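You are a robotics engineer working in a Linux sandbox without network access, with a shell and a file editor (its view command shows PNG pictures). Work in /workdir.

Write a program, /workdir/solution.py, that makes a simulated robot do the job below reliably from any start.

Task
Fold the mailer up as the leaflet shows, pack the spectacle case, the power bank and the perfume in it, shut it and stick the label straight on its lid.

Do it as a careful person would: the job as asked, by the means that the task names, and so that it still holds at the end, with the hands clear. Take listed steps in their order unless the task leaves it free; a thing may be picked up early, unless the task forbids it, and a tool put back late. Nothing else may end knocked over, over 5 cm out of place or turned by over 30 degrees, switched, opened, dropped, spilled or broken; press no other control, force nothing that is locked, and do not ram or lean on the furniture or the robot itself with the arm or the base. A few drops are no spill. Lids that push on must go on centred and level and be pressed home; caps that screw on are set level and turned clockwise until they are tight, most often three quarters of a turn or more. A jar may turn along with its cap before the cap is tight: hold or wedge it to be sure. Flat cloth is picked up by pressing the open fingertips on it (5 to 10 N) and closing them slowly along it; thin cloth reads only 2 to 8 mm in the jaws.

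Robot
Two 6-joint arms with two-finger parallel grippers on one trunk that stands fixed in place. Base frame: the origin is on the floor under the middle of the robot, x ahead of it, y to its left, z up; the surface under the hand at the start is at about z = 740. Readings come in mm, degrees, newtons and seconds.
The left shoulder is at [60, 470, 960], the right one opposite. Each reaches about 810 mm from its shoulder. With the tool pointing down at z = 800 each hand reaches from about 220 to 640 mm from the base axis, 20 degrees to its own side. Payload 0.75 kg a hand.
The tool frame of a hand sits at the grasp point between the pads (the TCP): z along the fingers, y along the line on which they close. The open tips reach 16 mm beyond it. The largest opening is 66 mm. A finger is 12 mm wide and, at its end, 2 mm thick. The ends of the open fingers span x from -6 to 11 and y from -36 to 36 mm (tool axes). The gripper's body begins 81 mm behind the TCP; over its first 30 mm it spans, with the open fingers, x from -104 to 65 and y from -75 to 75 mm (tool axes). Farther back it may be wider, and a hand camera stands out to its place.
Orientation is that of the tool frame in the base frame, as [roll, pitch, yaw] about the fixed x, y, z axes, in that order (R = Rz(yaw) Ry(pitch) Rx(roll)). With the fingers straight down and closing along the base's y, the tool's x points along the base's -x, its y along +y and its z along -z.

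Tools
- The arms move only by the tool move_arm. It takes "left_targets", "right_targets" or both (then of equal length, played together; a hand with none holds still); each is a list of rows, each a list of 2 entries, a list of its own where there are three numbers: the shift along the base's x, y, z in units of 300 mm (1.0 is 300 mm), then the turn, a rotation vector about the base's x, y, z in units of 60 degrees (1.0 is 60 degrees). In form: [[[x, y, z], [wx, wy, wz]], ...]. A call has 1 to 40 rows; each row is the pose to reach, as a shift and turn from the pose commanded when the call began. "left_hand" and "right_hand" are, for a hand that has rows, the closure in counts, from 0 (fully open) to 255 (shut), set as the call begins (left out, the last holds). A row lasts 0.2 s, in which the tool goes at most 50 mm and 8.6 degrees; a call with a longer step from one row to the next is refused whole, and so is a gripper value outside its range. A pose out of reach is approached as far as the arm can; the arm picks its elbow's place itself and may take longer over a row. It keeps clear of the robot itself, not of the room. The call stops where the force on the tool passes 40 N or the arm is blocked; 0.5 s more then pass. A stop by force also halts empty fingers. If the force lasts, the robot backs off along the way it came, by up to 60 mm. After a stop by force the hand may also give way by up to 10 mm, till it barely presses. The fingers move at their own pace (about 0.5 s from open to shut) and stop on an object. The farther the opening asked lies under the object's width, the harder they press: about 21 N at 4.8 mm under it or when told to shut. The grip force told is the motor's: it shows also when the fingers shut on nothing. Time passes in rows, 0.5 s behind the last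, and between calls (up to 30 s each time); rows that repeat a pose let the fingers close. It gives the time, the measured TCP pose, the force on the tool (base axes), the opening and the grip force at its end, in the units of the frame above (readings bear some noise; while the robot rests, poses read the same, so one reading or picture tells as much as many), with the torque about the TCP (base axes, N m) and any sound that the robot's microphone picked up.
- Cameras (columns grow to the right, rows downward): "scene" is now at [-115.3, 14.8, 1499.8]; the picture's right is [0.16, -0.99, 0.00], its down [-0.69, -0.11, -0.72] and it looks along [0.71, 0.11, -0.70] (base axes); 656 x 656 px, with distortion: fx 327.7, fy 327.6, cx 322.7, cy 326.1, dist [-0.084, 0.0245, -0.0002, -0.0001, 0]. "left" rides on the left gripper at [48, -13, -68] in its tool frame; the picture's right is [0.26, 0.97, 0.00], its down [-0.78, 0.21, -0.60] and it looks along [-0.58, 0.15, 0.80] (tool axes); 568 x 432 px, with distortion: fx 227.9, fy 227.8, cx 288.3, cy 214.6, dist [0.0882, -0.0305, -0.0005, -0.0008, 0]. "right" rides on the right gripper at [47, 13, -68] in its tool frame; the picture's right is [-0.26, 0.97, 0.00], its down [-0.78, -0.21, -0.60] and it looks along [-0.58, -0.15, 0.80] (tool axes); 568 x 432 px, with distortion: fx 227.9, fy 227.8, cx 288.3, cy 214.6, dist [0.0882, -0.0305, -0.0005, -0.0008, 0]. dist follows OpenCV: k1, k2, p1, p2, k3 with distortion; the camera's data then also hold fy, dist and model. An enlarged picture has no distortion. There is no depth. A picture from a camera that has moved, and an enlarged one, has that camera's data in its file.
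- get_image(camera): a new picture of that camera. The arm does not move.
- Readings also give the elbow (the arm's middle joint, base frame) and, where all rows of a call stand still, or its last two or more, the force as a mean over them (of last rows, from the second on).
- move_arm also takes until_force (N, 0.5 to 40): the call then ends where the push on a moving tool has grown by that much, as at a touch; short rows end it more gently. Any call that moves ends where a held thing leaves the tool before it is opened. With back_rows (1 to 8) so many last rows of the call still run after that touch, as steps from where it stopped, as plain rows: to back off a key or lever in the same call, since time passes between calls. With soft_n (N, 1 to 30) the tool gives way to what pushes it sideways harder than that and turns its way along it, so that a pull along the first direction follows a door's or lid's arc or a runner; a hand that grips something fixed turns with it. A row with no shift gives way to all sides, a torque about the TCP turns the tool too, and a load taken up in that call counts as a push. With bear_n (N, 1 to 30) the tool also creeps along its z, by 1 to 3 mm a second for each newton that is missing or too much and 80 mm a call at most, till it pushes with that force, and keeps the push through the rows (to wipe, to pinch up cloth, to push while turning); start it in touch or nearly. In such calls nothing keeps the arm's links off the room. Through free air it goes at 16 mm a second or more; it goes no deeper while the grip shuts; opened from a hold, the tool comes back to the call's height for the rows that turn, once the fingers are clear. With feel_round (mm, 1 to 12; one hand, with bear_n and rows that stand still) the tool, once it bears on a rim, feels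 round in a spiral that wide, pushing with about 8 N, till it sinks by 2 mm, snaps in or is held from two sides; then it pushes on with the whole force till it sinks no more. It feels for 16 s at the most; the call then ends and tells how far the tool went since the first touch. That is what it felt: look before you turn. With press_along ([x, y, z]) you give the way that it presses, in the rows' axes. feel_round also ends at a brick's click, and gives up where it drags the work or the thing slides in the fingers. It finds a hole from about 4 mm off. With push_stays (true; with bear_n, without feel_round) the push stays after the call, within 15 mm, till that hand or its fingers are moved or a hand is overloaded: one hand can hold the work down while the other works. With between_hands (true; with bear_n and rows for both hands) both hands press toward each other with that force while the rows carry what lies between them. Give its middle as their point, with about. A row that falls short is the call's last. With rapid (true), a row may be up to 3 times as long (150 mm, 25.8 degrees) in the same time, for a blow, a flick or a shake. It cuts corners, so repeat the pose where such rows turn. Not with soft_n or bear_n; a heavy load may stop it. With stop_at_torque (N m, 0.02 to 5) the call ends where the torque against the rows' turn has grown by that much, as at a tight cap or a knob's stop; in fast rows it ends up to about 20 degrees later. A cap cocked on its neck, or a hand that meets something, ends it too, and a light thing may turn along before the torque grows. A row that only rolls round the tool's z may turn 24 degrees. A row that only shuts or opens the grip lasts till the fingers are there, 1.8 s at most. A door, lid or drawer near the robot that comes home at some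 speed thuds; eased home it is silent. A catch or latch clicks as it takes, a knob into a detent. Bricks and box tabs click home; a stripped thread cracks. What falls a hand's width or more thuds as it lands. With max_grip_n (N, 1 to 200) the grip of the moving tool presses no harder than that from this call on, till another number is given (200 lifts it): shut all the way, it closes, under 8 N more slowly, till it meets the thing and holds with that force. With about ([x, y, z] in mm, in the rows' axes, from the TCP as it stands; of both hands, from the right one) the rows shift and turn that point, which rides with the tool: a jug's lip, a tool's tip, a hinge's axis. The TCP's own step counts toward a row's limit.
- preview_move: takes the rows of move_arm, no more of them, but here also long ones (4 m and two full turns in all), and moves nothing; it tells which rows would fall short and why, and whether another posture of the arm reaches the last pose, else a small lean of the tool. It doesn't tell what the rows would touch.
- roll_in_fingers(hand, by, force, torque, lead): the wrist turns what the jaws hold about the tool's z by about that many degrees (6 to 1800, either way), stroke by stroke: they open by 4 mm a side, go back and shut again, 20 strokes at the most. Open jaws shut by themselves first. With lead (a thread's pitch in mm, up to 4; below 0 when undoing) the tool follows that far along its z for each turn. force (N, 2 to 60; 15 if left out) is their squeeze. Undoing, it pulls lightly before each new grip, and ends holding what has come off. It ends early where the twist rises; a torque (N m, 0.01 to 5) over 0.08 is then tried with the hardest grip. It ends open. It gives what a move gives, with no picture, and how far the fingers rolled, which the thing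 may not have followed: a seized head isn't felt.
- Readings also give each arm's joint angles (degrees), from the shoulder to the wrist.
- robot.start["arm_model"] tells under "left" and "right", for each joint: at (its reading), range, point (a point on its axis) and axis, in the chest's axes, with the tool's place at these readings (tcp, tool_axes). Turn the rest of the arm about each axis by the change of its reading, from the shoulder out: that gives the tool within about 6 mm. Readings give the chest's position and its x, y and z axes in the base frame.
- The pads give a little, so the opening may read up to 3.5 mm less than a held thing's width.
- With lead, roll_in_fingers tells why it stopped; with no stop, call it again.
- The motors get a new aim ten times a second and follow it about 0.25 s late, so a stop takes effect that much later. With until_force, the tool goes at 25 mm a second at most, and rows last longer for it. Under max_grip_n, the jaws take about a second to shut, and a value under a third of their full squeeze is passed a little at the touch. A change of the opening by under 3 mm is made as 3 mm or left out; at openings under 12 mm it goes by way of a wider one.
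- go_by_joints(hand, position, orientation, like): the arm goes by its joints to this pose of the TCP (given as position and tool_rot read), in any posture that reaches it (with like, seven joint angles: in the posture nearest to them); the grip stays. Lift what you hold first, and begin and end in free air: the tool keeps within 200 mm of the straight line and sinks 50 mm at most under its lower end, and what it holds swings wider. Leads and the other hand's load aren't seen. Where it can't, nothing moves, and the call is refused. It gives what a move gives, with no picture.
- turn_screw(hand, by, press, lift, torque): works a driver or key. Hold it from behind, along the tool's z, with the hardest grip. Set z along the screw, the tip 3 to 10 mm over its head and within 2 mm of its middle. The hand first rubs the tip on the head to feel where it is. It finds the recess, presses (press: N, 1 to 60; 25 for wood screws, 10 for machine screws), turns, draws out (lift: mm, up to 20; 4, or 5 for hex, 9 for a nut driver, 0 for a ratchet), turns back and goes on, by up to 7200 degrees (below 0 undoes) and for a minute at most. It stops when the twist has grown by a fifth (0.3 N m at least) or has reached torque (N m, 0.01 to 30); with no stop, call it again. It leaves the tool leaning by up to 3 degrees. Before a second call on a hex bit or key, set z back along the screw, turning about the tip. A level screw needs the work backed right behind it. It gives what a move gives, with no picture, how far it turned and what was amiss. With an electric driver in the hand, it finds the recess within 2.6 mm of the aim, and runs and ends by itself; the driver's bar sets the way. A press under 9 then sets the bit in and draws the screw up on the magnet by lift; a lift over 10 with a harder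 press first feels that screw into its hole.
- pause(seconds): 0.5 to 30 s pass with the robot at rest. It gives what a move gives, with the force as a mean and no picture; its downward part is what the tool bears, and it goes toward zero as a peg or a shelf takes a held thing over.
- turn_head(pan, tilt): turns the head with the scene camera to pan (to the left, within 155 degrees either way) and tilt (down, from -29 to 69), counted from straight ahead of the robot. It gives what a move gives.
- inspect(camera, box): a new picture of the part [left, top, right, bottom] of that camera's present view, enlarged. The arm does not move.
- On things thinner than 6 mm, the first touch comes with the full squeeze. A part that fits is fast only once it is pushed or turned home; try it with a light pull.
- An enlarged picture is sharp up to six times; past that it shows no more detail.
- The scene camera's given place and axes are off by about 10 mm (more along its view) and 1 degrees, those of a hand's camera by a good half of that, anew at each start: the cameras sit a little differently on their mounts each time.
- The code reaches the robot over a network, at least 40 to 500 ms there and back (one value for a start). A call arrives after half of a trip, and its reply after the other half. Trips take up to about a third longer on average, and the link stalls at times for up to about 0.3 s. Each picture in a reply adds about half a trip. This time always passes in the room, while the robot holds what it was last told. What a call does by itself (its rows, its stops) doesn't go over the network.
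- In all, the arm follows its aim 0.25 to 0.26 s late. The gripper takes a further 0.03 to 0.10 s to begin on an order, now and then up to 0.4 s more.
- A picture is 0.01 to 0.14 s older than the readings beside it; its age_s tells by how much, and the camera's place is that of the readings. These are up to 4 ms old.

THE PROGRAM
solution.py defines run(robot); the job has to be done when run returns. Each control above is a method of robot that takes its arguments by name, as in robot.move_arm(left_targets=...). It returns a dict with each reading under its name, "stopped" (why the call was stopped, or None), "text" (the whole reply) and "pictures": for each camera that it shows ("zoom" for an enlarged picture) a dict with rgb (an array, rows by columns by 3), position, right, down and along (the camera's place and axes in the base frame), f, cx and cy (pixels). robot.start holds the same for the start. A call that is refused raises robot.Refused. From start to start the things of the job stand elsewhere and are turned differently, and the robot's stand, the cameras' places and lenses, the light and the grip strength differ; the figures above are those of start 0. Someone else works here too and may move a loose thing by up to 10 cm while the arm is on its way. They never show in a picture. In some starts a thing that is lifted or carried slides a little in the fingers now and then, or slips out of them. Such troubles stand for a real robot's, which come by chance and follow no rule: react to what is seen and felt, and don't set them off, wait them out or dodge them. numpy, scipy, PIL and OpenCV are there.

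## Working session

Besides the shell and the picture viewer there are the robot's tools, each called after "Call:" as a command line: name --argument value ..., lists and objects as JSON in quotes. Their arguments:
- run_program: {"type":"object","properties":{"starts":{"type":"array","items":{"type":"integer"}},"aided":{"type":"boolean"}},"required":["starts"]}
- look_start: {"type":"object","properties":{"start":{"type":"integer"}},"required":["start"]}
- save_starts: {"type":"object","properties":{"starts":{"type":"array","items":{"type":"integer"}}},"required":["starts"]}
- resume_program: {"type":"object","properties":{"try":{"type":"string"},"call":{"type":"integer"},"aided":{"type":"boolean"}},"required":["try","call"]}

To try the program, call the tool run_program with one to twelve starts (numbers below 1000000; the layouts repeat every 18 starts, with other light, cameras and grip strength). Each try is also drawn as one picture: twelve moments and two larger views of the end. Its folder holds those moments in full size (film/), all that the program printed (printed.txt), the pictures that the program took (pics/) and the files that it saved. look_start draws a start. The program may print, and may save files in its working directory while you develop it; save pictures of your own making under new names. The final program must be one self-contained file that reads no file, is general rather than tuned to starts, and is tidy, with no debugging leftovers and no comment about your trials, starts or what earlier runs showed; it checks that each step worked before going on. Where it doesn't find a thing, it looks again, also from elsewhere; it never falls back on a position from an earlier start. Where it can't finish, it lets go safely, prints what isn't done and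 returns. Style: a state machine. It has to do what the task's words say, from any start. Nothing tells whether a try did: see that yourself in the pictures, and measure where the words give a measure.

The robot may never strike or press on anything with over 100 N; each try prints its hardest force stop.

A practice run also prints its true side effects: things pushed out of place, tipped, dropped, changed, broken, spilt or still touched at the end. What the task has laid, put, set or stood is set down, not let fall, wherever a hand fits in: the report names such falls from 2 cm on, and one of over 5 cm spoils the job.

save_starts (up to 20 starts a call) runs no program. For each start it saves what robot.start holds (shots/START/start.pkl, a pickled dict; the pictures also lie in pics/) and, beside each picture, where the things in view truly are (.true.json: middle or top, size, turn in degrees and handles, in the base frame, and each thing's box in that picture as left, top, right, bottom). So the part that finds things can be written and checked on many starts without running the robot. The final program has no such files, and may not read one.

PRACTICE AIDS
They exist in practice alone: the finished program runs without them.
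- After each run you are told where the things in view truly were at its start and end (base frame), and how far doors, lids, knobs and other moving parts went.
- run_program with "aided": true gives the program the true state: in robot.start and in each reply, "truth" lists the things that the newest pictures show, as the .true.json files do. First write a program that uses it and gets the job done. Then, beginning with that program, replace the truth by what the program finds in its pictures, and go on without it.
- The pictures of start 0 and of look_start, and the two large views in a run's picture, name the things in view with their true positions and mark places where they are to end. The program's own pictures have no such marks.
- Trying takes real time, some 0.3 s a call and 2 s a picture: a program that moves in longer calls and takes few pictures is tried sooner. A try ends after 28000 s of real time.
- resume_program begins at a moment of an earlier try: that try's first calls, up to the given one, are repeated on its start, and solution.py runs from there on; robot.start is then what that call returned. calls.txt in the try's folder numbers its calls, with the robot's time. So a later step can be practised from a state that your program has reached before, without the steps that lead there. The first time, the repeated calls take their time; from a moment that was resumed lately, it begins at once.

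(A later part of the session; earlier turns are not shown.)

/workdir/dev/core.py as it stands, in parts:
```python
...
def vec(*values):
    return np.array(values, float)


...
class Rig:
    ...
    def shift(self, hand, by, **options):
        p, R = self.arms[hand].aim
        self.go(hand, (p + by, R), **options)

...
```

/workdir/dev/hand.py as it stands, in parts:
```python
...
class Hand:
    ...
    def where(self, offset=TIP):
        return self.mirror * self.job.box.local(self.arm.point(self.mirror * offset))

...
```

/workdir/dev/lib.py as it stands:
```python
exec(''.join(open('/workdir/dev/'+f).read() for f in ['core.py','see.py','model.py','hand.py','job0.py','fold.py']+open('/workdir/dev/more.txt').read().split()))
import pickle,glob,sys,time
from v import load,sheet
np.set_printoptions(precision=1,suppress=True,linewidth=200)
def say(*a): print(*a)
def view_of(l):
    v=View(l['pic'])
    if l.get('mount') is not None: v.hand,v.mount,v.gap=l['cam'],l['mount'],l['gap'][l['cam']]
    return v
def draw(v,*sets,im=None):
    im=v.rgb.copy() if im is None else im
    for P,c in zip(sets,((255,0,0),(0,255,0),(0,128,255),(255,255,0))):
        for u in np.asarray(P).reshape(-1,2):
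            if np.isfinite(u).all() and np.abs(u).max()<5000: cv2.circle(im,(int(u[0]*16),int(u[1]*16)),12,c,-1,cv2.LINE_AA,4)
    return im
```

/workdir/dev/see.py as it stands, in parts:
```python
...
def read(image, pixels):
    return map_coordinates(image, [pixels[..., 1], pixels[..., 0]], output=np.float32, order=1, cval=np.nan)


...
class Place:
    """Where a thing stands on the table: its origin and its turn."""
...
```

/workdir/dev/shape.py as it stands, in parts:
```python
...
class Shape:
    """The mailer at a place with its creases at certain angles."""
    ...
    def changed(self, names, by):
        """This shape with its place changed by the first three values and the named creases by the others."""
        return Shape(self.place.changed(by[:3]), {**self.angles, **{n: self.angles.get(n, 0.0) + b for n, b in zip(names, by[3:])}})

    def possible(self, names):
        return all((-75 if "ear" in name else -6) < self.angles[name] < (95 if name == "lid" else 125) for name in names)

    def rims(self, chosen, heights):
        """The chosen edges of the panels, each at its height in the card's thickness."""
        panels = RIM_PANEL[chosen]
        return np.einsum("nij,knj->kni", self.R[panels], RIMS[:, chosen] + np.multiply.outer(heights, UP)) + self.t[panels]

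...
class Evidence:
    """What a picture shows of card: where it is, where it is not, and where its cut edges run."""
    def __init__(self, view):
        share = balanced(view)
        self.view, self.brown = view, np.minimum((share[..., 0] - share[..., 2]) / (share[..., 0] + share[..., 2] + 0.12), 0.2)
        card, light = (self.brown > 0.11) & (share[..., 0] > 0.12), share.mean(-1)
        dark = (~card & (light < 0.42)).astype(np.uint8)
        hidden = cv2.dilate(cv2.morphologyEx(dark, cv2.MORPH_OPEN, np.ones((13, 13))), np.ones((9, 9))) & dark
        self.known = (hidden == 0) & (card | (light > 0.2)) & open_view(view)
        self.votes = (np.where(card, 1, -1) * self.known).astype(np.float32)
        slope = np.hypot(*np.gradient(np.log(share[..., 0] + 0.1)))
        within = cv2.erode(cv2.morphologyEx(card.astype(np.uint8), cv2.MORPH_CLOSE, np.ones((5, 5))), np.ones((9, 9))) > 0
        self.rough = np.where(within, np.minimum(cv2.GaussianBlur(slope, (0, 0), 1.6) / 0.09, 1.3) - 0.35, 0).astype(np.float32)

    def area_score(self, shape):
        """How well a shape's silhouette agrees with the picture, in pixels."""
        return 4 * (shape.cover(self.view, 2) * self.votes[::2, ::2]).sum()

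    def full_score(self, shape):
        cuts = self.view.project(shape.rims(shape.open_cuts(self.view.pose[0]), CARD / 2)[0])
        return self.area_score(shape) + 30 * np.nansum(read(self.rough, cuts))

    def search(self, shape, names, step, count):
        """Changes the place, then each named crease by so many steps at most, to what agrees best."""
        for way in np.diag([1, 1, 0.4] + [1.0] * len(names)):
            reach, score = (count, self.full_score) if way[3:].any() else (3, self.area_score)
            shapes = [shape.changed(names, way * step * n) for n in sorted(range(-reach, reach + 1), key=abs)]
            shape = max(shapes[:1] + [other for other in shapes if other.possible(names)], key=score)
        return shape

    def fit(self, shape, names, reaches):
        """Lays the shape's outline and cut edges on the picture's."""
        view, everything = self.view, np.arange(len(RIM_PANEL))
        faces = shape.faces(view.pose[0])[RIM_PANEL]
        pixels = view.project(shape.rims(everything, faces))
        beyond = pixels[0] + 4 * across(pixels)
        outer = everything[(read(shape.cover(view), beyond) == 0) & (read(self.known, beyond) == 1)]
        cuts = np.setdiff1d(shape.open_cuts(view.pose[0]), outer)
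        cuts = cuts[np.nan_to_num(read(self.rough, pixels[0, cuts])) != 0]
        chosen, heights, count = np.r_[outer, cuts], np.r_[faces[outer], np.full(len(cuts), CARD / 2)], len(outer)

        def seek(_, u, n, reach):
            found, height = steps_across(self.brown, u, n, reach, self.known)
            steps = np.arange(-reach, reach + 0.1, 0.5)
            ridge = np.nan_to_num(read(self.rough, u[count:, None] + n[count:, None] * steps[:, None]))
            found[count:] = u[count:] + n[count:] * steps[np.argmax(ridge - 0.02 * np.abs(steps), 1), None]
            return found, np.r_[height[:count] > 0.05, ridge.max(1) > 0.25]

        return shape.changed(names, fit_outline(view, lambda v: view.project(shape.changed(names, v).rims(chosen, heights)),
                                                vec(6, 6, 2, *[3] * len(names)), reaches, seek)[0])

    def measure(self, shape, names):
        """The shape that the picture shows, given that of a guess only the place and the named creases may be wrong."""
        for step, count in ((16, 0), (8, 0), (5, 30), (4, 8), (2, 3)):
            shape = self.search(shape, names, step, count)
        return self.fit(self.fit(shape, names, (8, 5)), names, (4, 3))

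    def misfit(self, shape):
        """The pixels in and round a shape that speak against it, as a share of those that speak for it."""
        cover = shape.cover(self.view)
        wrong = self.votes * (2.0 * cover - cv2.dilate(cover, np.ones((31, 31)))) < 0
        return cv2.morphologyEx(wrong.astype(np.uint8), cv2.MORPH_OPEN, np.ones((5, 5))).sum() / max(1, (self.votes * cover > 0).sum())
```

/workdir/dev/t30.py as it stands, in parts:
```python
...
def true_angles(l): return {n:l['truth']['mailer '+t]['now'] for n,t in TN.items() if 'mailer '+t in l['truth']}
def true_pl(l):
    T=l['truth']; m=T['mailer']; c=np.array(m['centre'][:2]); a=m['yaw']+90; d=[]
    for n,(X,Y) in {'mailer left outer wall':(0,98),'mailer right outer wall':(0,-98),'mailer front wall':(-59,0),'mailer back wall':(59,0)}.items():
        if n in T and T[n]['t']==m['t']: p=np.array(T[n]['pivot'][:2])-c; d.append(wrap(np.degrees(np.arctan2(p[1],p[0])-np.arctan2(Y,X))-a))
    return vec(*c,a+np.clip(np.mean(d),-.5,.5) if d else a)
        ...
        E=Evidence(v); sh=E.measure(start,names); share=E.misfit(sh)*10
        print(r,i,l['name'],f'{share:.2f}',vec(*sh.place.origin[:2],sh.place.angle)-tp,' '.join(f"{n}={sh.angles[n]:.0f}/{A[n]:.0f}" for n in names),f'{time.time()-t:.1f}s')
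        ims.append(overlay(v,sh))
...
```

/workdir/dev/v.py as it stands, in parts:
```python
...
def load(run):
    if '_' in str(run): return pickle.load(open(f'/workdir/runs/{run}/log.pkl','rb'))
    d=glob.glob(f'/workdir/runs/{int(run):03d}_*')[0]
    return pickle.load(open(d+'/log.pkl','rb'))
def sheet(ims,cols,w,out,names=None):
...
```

View /workdir/pics/v.png

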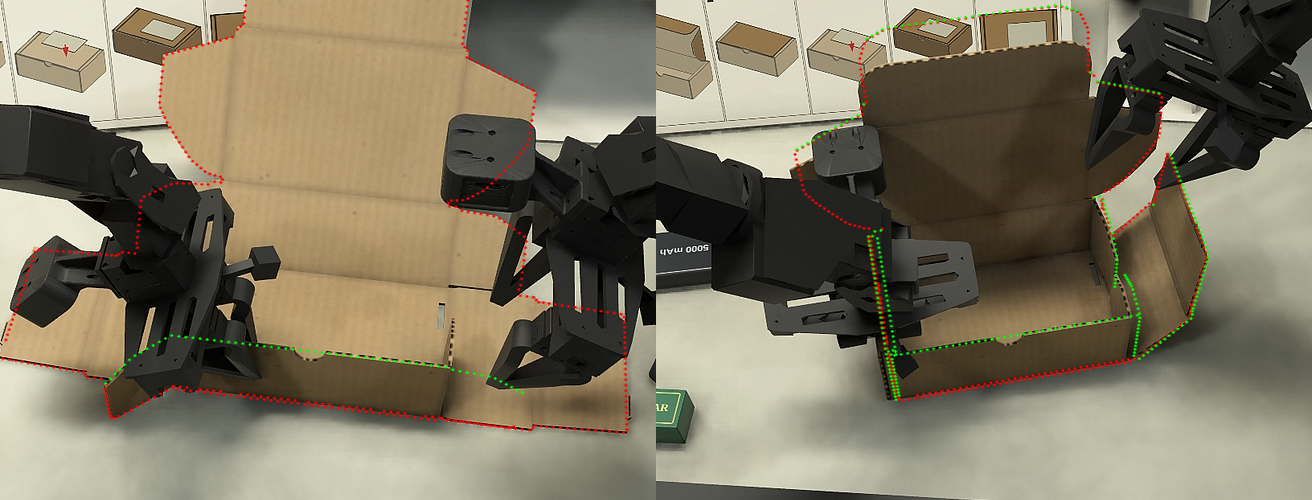

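```bash
cd /workdir/dev; cat > t31.py <<'E'
__name__='x'; exec(open('t30.py').read())
l=load('051_start5')[14]; v=view_of(l); A=true_angles(l); A['right outer']=47; tp=true_pl(l); E=Evidence(v)
for lid in range(-10,15,3):
    sh=Shape(Place(*(tp+[1.5,6.5,1])),{**A,'lid':lid}); print(lid,E.area_score(sh),E.full_score(sh)-E.area_score(sh),E.misfit(sh))
sheet([np.dstack([(E.votes*127+127).astype(np.uint8)]*3),np.dstack([(E.rough*150+60).astype(np.uint8)]*3)],2,500,'/workdir/pics/v.png')
E
python3 t31.py
```

```text
-10 72640.0 1408.4531 0.10470000988435307
-7 73956.0 1394.3906 0.0864409926356829
-4 74788.0 1433.3906 0.07701119370463064
-1 75040.0 1415.6094 0.07101744332177148
2 75588.0 1399.9453 0.059874469029353956
5 76272.0 1415.5391 0.03545618500658728
8 75400.0 1596.1562 0.03603850725603145
11 72616.0 1115.1562 0.063963233306299
14 69788.0 1151.7656 0.07631586326799585
```

View /workdir/pics/v.png

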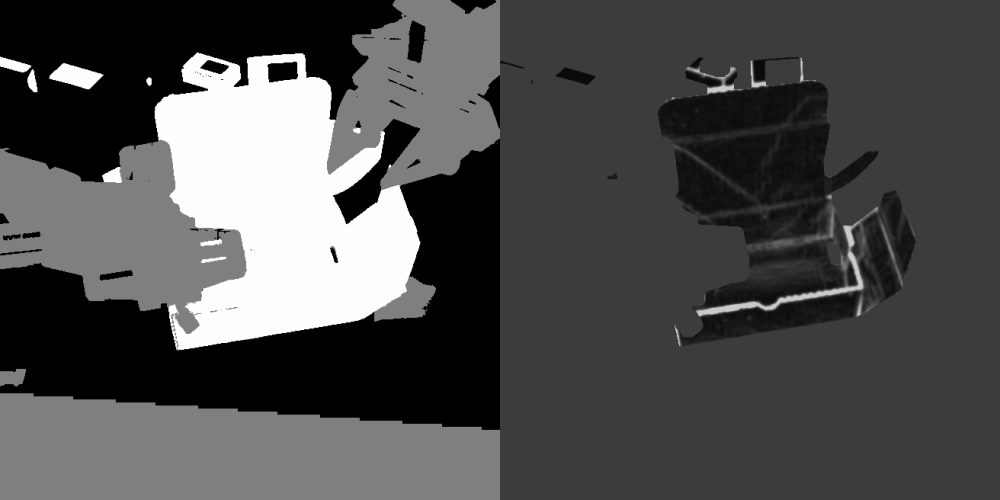

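```bash
cd /workdir/dev; python3 - <<'E'
s=open('shape.py').read()
s=s.replace("np.where(card, 1, -1) * self.known","np.where(card, 1, -2) * self.known")
s=s.replace("hidden = cv2.dilate(cv2.morphologyEx(dark, cv2.MORPH_OPEN, np.ones((13, 13))), np.ones((9, 9))) & dark",
"hidden = cv2.morphologyEx(cv2.morphologyEx(dark, cv2.MORPH_CLOSE, np.ones((7, 7))), cv2.MORPH_OPEN, np.ones((13, 13)))\n        hidden = hidden | cv2.dilate(hidden, np.ones((9, 9))) & dark")
s=s.replace("((16, 0), (8, 0), (5, 30), (4, 8), (2, 3))","((16, 0), (8, 0), (6, 25), (6, 0), (2.5, 60), (1.5, 3))")
open('shape.py','w').write(s)
E
for k in 1 2 3; do python3 t30.py $k | awk '{$1="";print}' | cut -c1-130 > /tmp/o$k; done; cat /tmp/o1; diff <(cut -d' ' -f2-14 /tmp/o1| sed 's/ [0-9.]*s$//') <(cut -d' ' -f2-14 /tmp/o2| sed 's/ [0-9.]*s$//') | grep '>' ;  diff <(cut -d' ' -f2-14 /tmp/o1| sed 's/ [0-9.]*s$//') <(cut -d' ' -f2-14 /tmp/o3| sed 's/ [0-9.]*s$//') | grep '>'
```

```text
 20 truth 0.03 [3.1 6.7 1.1] 0.2s
 22 lid 0.04 [3.2 6.1 1.1] back=-0/-0 lid=4/4 0.6s
 26 truth 0.13 [2.9 6.5 0.9] back=44/44 0.4s
 27 truth 0.14 [2. 8. 0.8] back=43/44 lid=-4/7 0.8s
 28 pried 0.27 [1.4 8.5 1. ] front=4/5 back=37/38 0.7s
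 10 truth 0.12 [1.7 8.9 0.8] front=94/94 left front ear=-43/-42 right front ear=-41/-42 back=37/38 1.4s
 12 ear 0.14 [1.8 8.8 0.9] right front ear=89/88 back=37/38 0.8s
 14 ear 0.15 [1.3 8.3 1. ] right back ear=80/82 back=31/32 0.8s
 16 ear 0.28 [1.5 7.5 1. ] left front ear=91/88 back=32/33 0.8s
 18 ear 0.19 [2.6 8.1 1.1] left back ear=84/86 back=32/33 0.8s
 19 truth 0.05 [2. 9.1 0.8] back=34/33 0.5s
 22 truth 0.07 [1.2 7.8 1.1] left outer=47/46 left top=29/32 back=34/34 1.0s
 8 truth 0.20 [1. 6.6 0.9] lid=6/5 0.4s
 13 truth 0.22 [2.3 5.6 0.9] lid=6/3 right outer=46/90 right top=37/38 1.1s
 14 truth 0.21 [1.6 6.7 0.6] lid=6/3 right outer=47/90 right top=33/38 1.0s
 7 wing 0.02 [1.7 6.7 1.1] lid=6/5 left wing=92/93 0.8s
 16 truth 0.11 [3.8 6.6 0.9] lid=5/3 left wing=92/93 right wing=98/92 tuck=-0/-0 1.4s
 32 shut 0.03 [3.2 6.6 1.2] lid=59/53 tuck=29/44 0.7s
 17 shut 0.00 [3. 6.7 1.1] lid=92/91 0.5s
 26 end 2.76 [1.9 7.1 0.8] lid=91/92 0.5s
 -1 pried 0.12 [-3.3 0.1 0.1] back=40/39 lid=3/5 0.6s
 -1 back 0.03 [4.3 2.3 0.5] back=-1/0 lid=1/-0 0.6s
> 28 pried 0.27 [1.3 8.5 1. ] front=4/5 back=37/38
> 10 truth 0.12 [1.7 8.9 0.8] front=95/94 left front ear=-43/-42 right front ear=-41/-42
> 12 ear 0.14 [1.8 8.8 0.9] right front ear=88/88 back=37/38
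> 16 ear 0.29 [1.5 8.3 0.9] left front ear=-2/88 back=32/33
> 18 ear 0.21 [2.9 8. 1.2] left back ear=-68/86 back=32/33
> 19 truth 0.05 [2. 9. 0.8] back=34/33
> 22 truth 0.07 [1.6 8.6 0.9] left outer=47/46 left top=29/32 back=34/34
> 8 truth 0.20 [1.5 6.5 0.9] lid=6/5
> 13 truth 0.22 [2.2 5.6 0.9] lid=6/3 right outer=46/90 right top=37/38
> 14 truth 0.21 [1.6 6.7 0.6] lid=6/3 right outer=46/90 right top=34/38
> 7 wing 0.02 [1.9 6.6 1.1] lid=6/5 left wing=92/93
> 16 truth 0.11 [3.7 6.6 0.9] lid=5/3 left wing=92/93 right wing=99/92 tuck=-0/-0
> 32 shut 0.03 [3.1 6.4 1.2] lid=57/53 tuck=39/44
> 17 shut 0.00 [2.9 6.6 1.4] lid=91/91
> 26 end 2.77 [1.9 7.3 0.9] lid=90/92
> 28 pried 0.27 [1.3 8.5 1. ] front=4/5 back=37/38
> 10 truth 0.12 [1.7 8.9 0.8] front=94/94 left front ear=-42/-42 right front ear=-41/-42
> 16 ear 0.28 [1.5 7.5 1. ] left front ear=90/88 back=32/33
> 18 ear 0.19 [2.9 8. 1.2] left back ear=84/86 back=32/33
> 8 truth 0.20 [1.5 6.5 0.8] lid=6/5
> 13 truth 0.22 [1.6 5.5 1.1] lid=6/3 right outer=46/90 right top=36/38
> 7 wing 0.02 [3.4 6.6 0.8] lid=6/5 left wing=92/93
> 16 truth 0.11 [3.7 6.6 0.9] lid=5/3 left wing=92/93 right wing=98/92 tuck=-0/-0
> 32 shut 0.00 [3. 6.5 1.2] lid=76/53 tuck=22/44
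> 17 shut 0.00 [3.1 6.7 1.1] lid=92/91
> 26 end 2.77 [1.8 7.1 0.8] lid=90/92
> -1 pried 0.12 [-3.3 0.1 0.1] back=41/39 lid=3/5
```

```bash
cd /workdir/dev; python3 - <<'E'
s=open('shape.py').read()
a=s.index('    def search(self'); b=s.index('    def fit(self, shape')
s=s[:a]+'''    def shift(self, shape, *steps):
        """Moves a shape, in ever smaller steps, to where its silhouette agrees best."""
        for step, way in product(steps, np.diag([1, 1, 0.4])):
            shape = max((shape.changed((), way * step * n) for n in (0, -1, 1, -2, 2, -3, 3)), key=self.area_score)
        return shape

    def scan(self, shape, names, step):
        """Sets each named crease to the angle that agrees best."""
        for name in names:
            angles = np.arange(-70 if "ear" in name else -3, 94 if name == "lid" else 125, step)
            shape = max([shape] + [Shape(shape.place, {**shape.angles, name: angle}) for angle in angles], key=self.full_score)
        return shape

'''+s[b:]
a=s.index('    def possible('); b=s.index('    def rims(')
s=s[:a]+s[b:]
a=s.index('        for step, count in ((16'); b=s.index('    def misfit(')
s=s[:a]+'''        shape = self.fit(self.shift(self.scan(self.shift(shape, 16, 8), names, 6), 6, 3), names, (8, 5))
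        return self.fit(self.scan(shape, names, 2.5), names, (5, 4, 3))

'''+s[b:]
open('shape.py','w').write(s)
s=open('t30.py').read()
s=s.replace("        print(r,i","        bad=np.abs(vec(*sh.place.origin[:2],sh.place.angle)-tp-[2,7,1]).max()>2.2 and '5'==r[-1] or any(abs(sh.angles[n]-A[n])>7 for n in names if n!='right outer')\n        if bad: print(r,i")
open('t30.py','w').write(s)
E
for k in 2 3 4 5; do python3 t30.py $k & [ $((k%2)) = 1 ] && wait; done; wait
```

```text
041_start5 27 truth 0.14 [2.  8.  0.8] back=43/44 lid=-3/7 0.5s
057_start5 32 shut 0.01 [2.8 6.4 1.4] lid=64/53 tuck=2/44 0.6s
041_start5 27 truth 0.14 [2.  8.  0.8] back=42/44 lid=-3/7 0.5s
057_start5 32 shut 0.05 [1.2 6.5 1.1] lid=59/53 tuck=16/44 0.6s
041_start5 27 truth 0.14 [1.9 8.  0.8] back=42/44 lid=-3/7 0.5s
057_start5 16 truth 0.13 [3.7 6.8 1.1] lid=8/3 left wing=93/93 right wing=99/92 tuck=-13/-0 1.0s
041_start5 27 truth 0.14 [2.  8.  0.8] back=43/44 lid=-3/7 0.5s
057_start5 32 shut 0.01 [3.2 6.5 1. ] lid=39/53 tuck=161/44 0.5s
```

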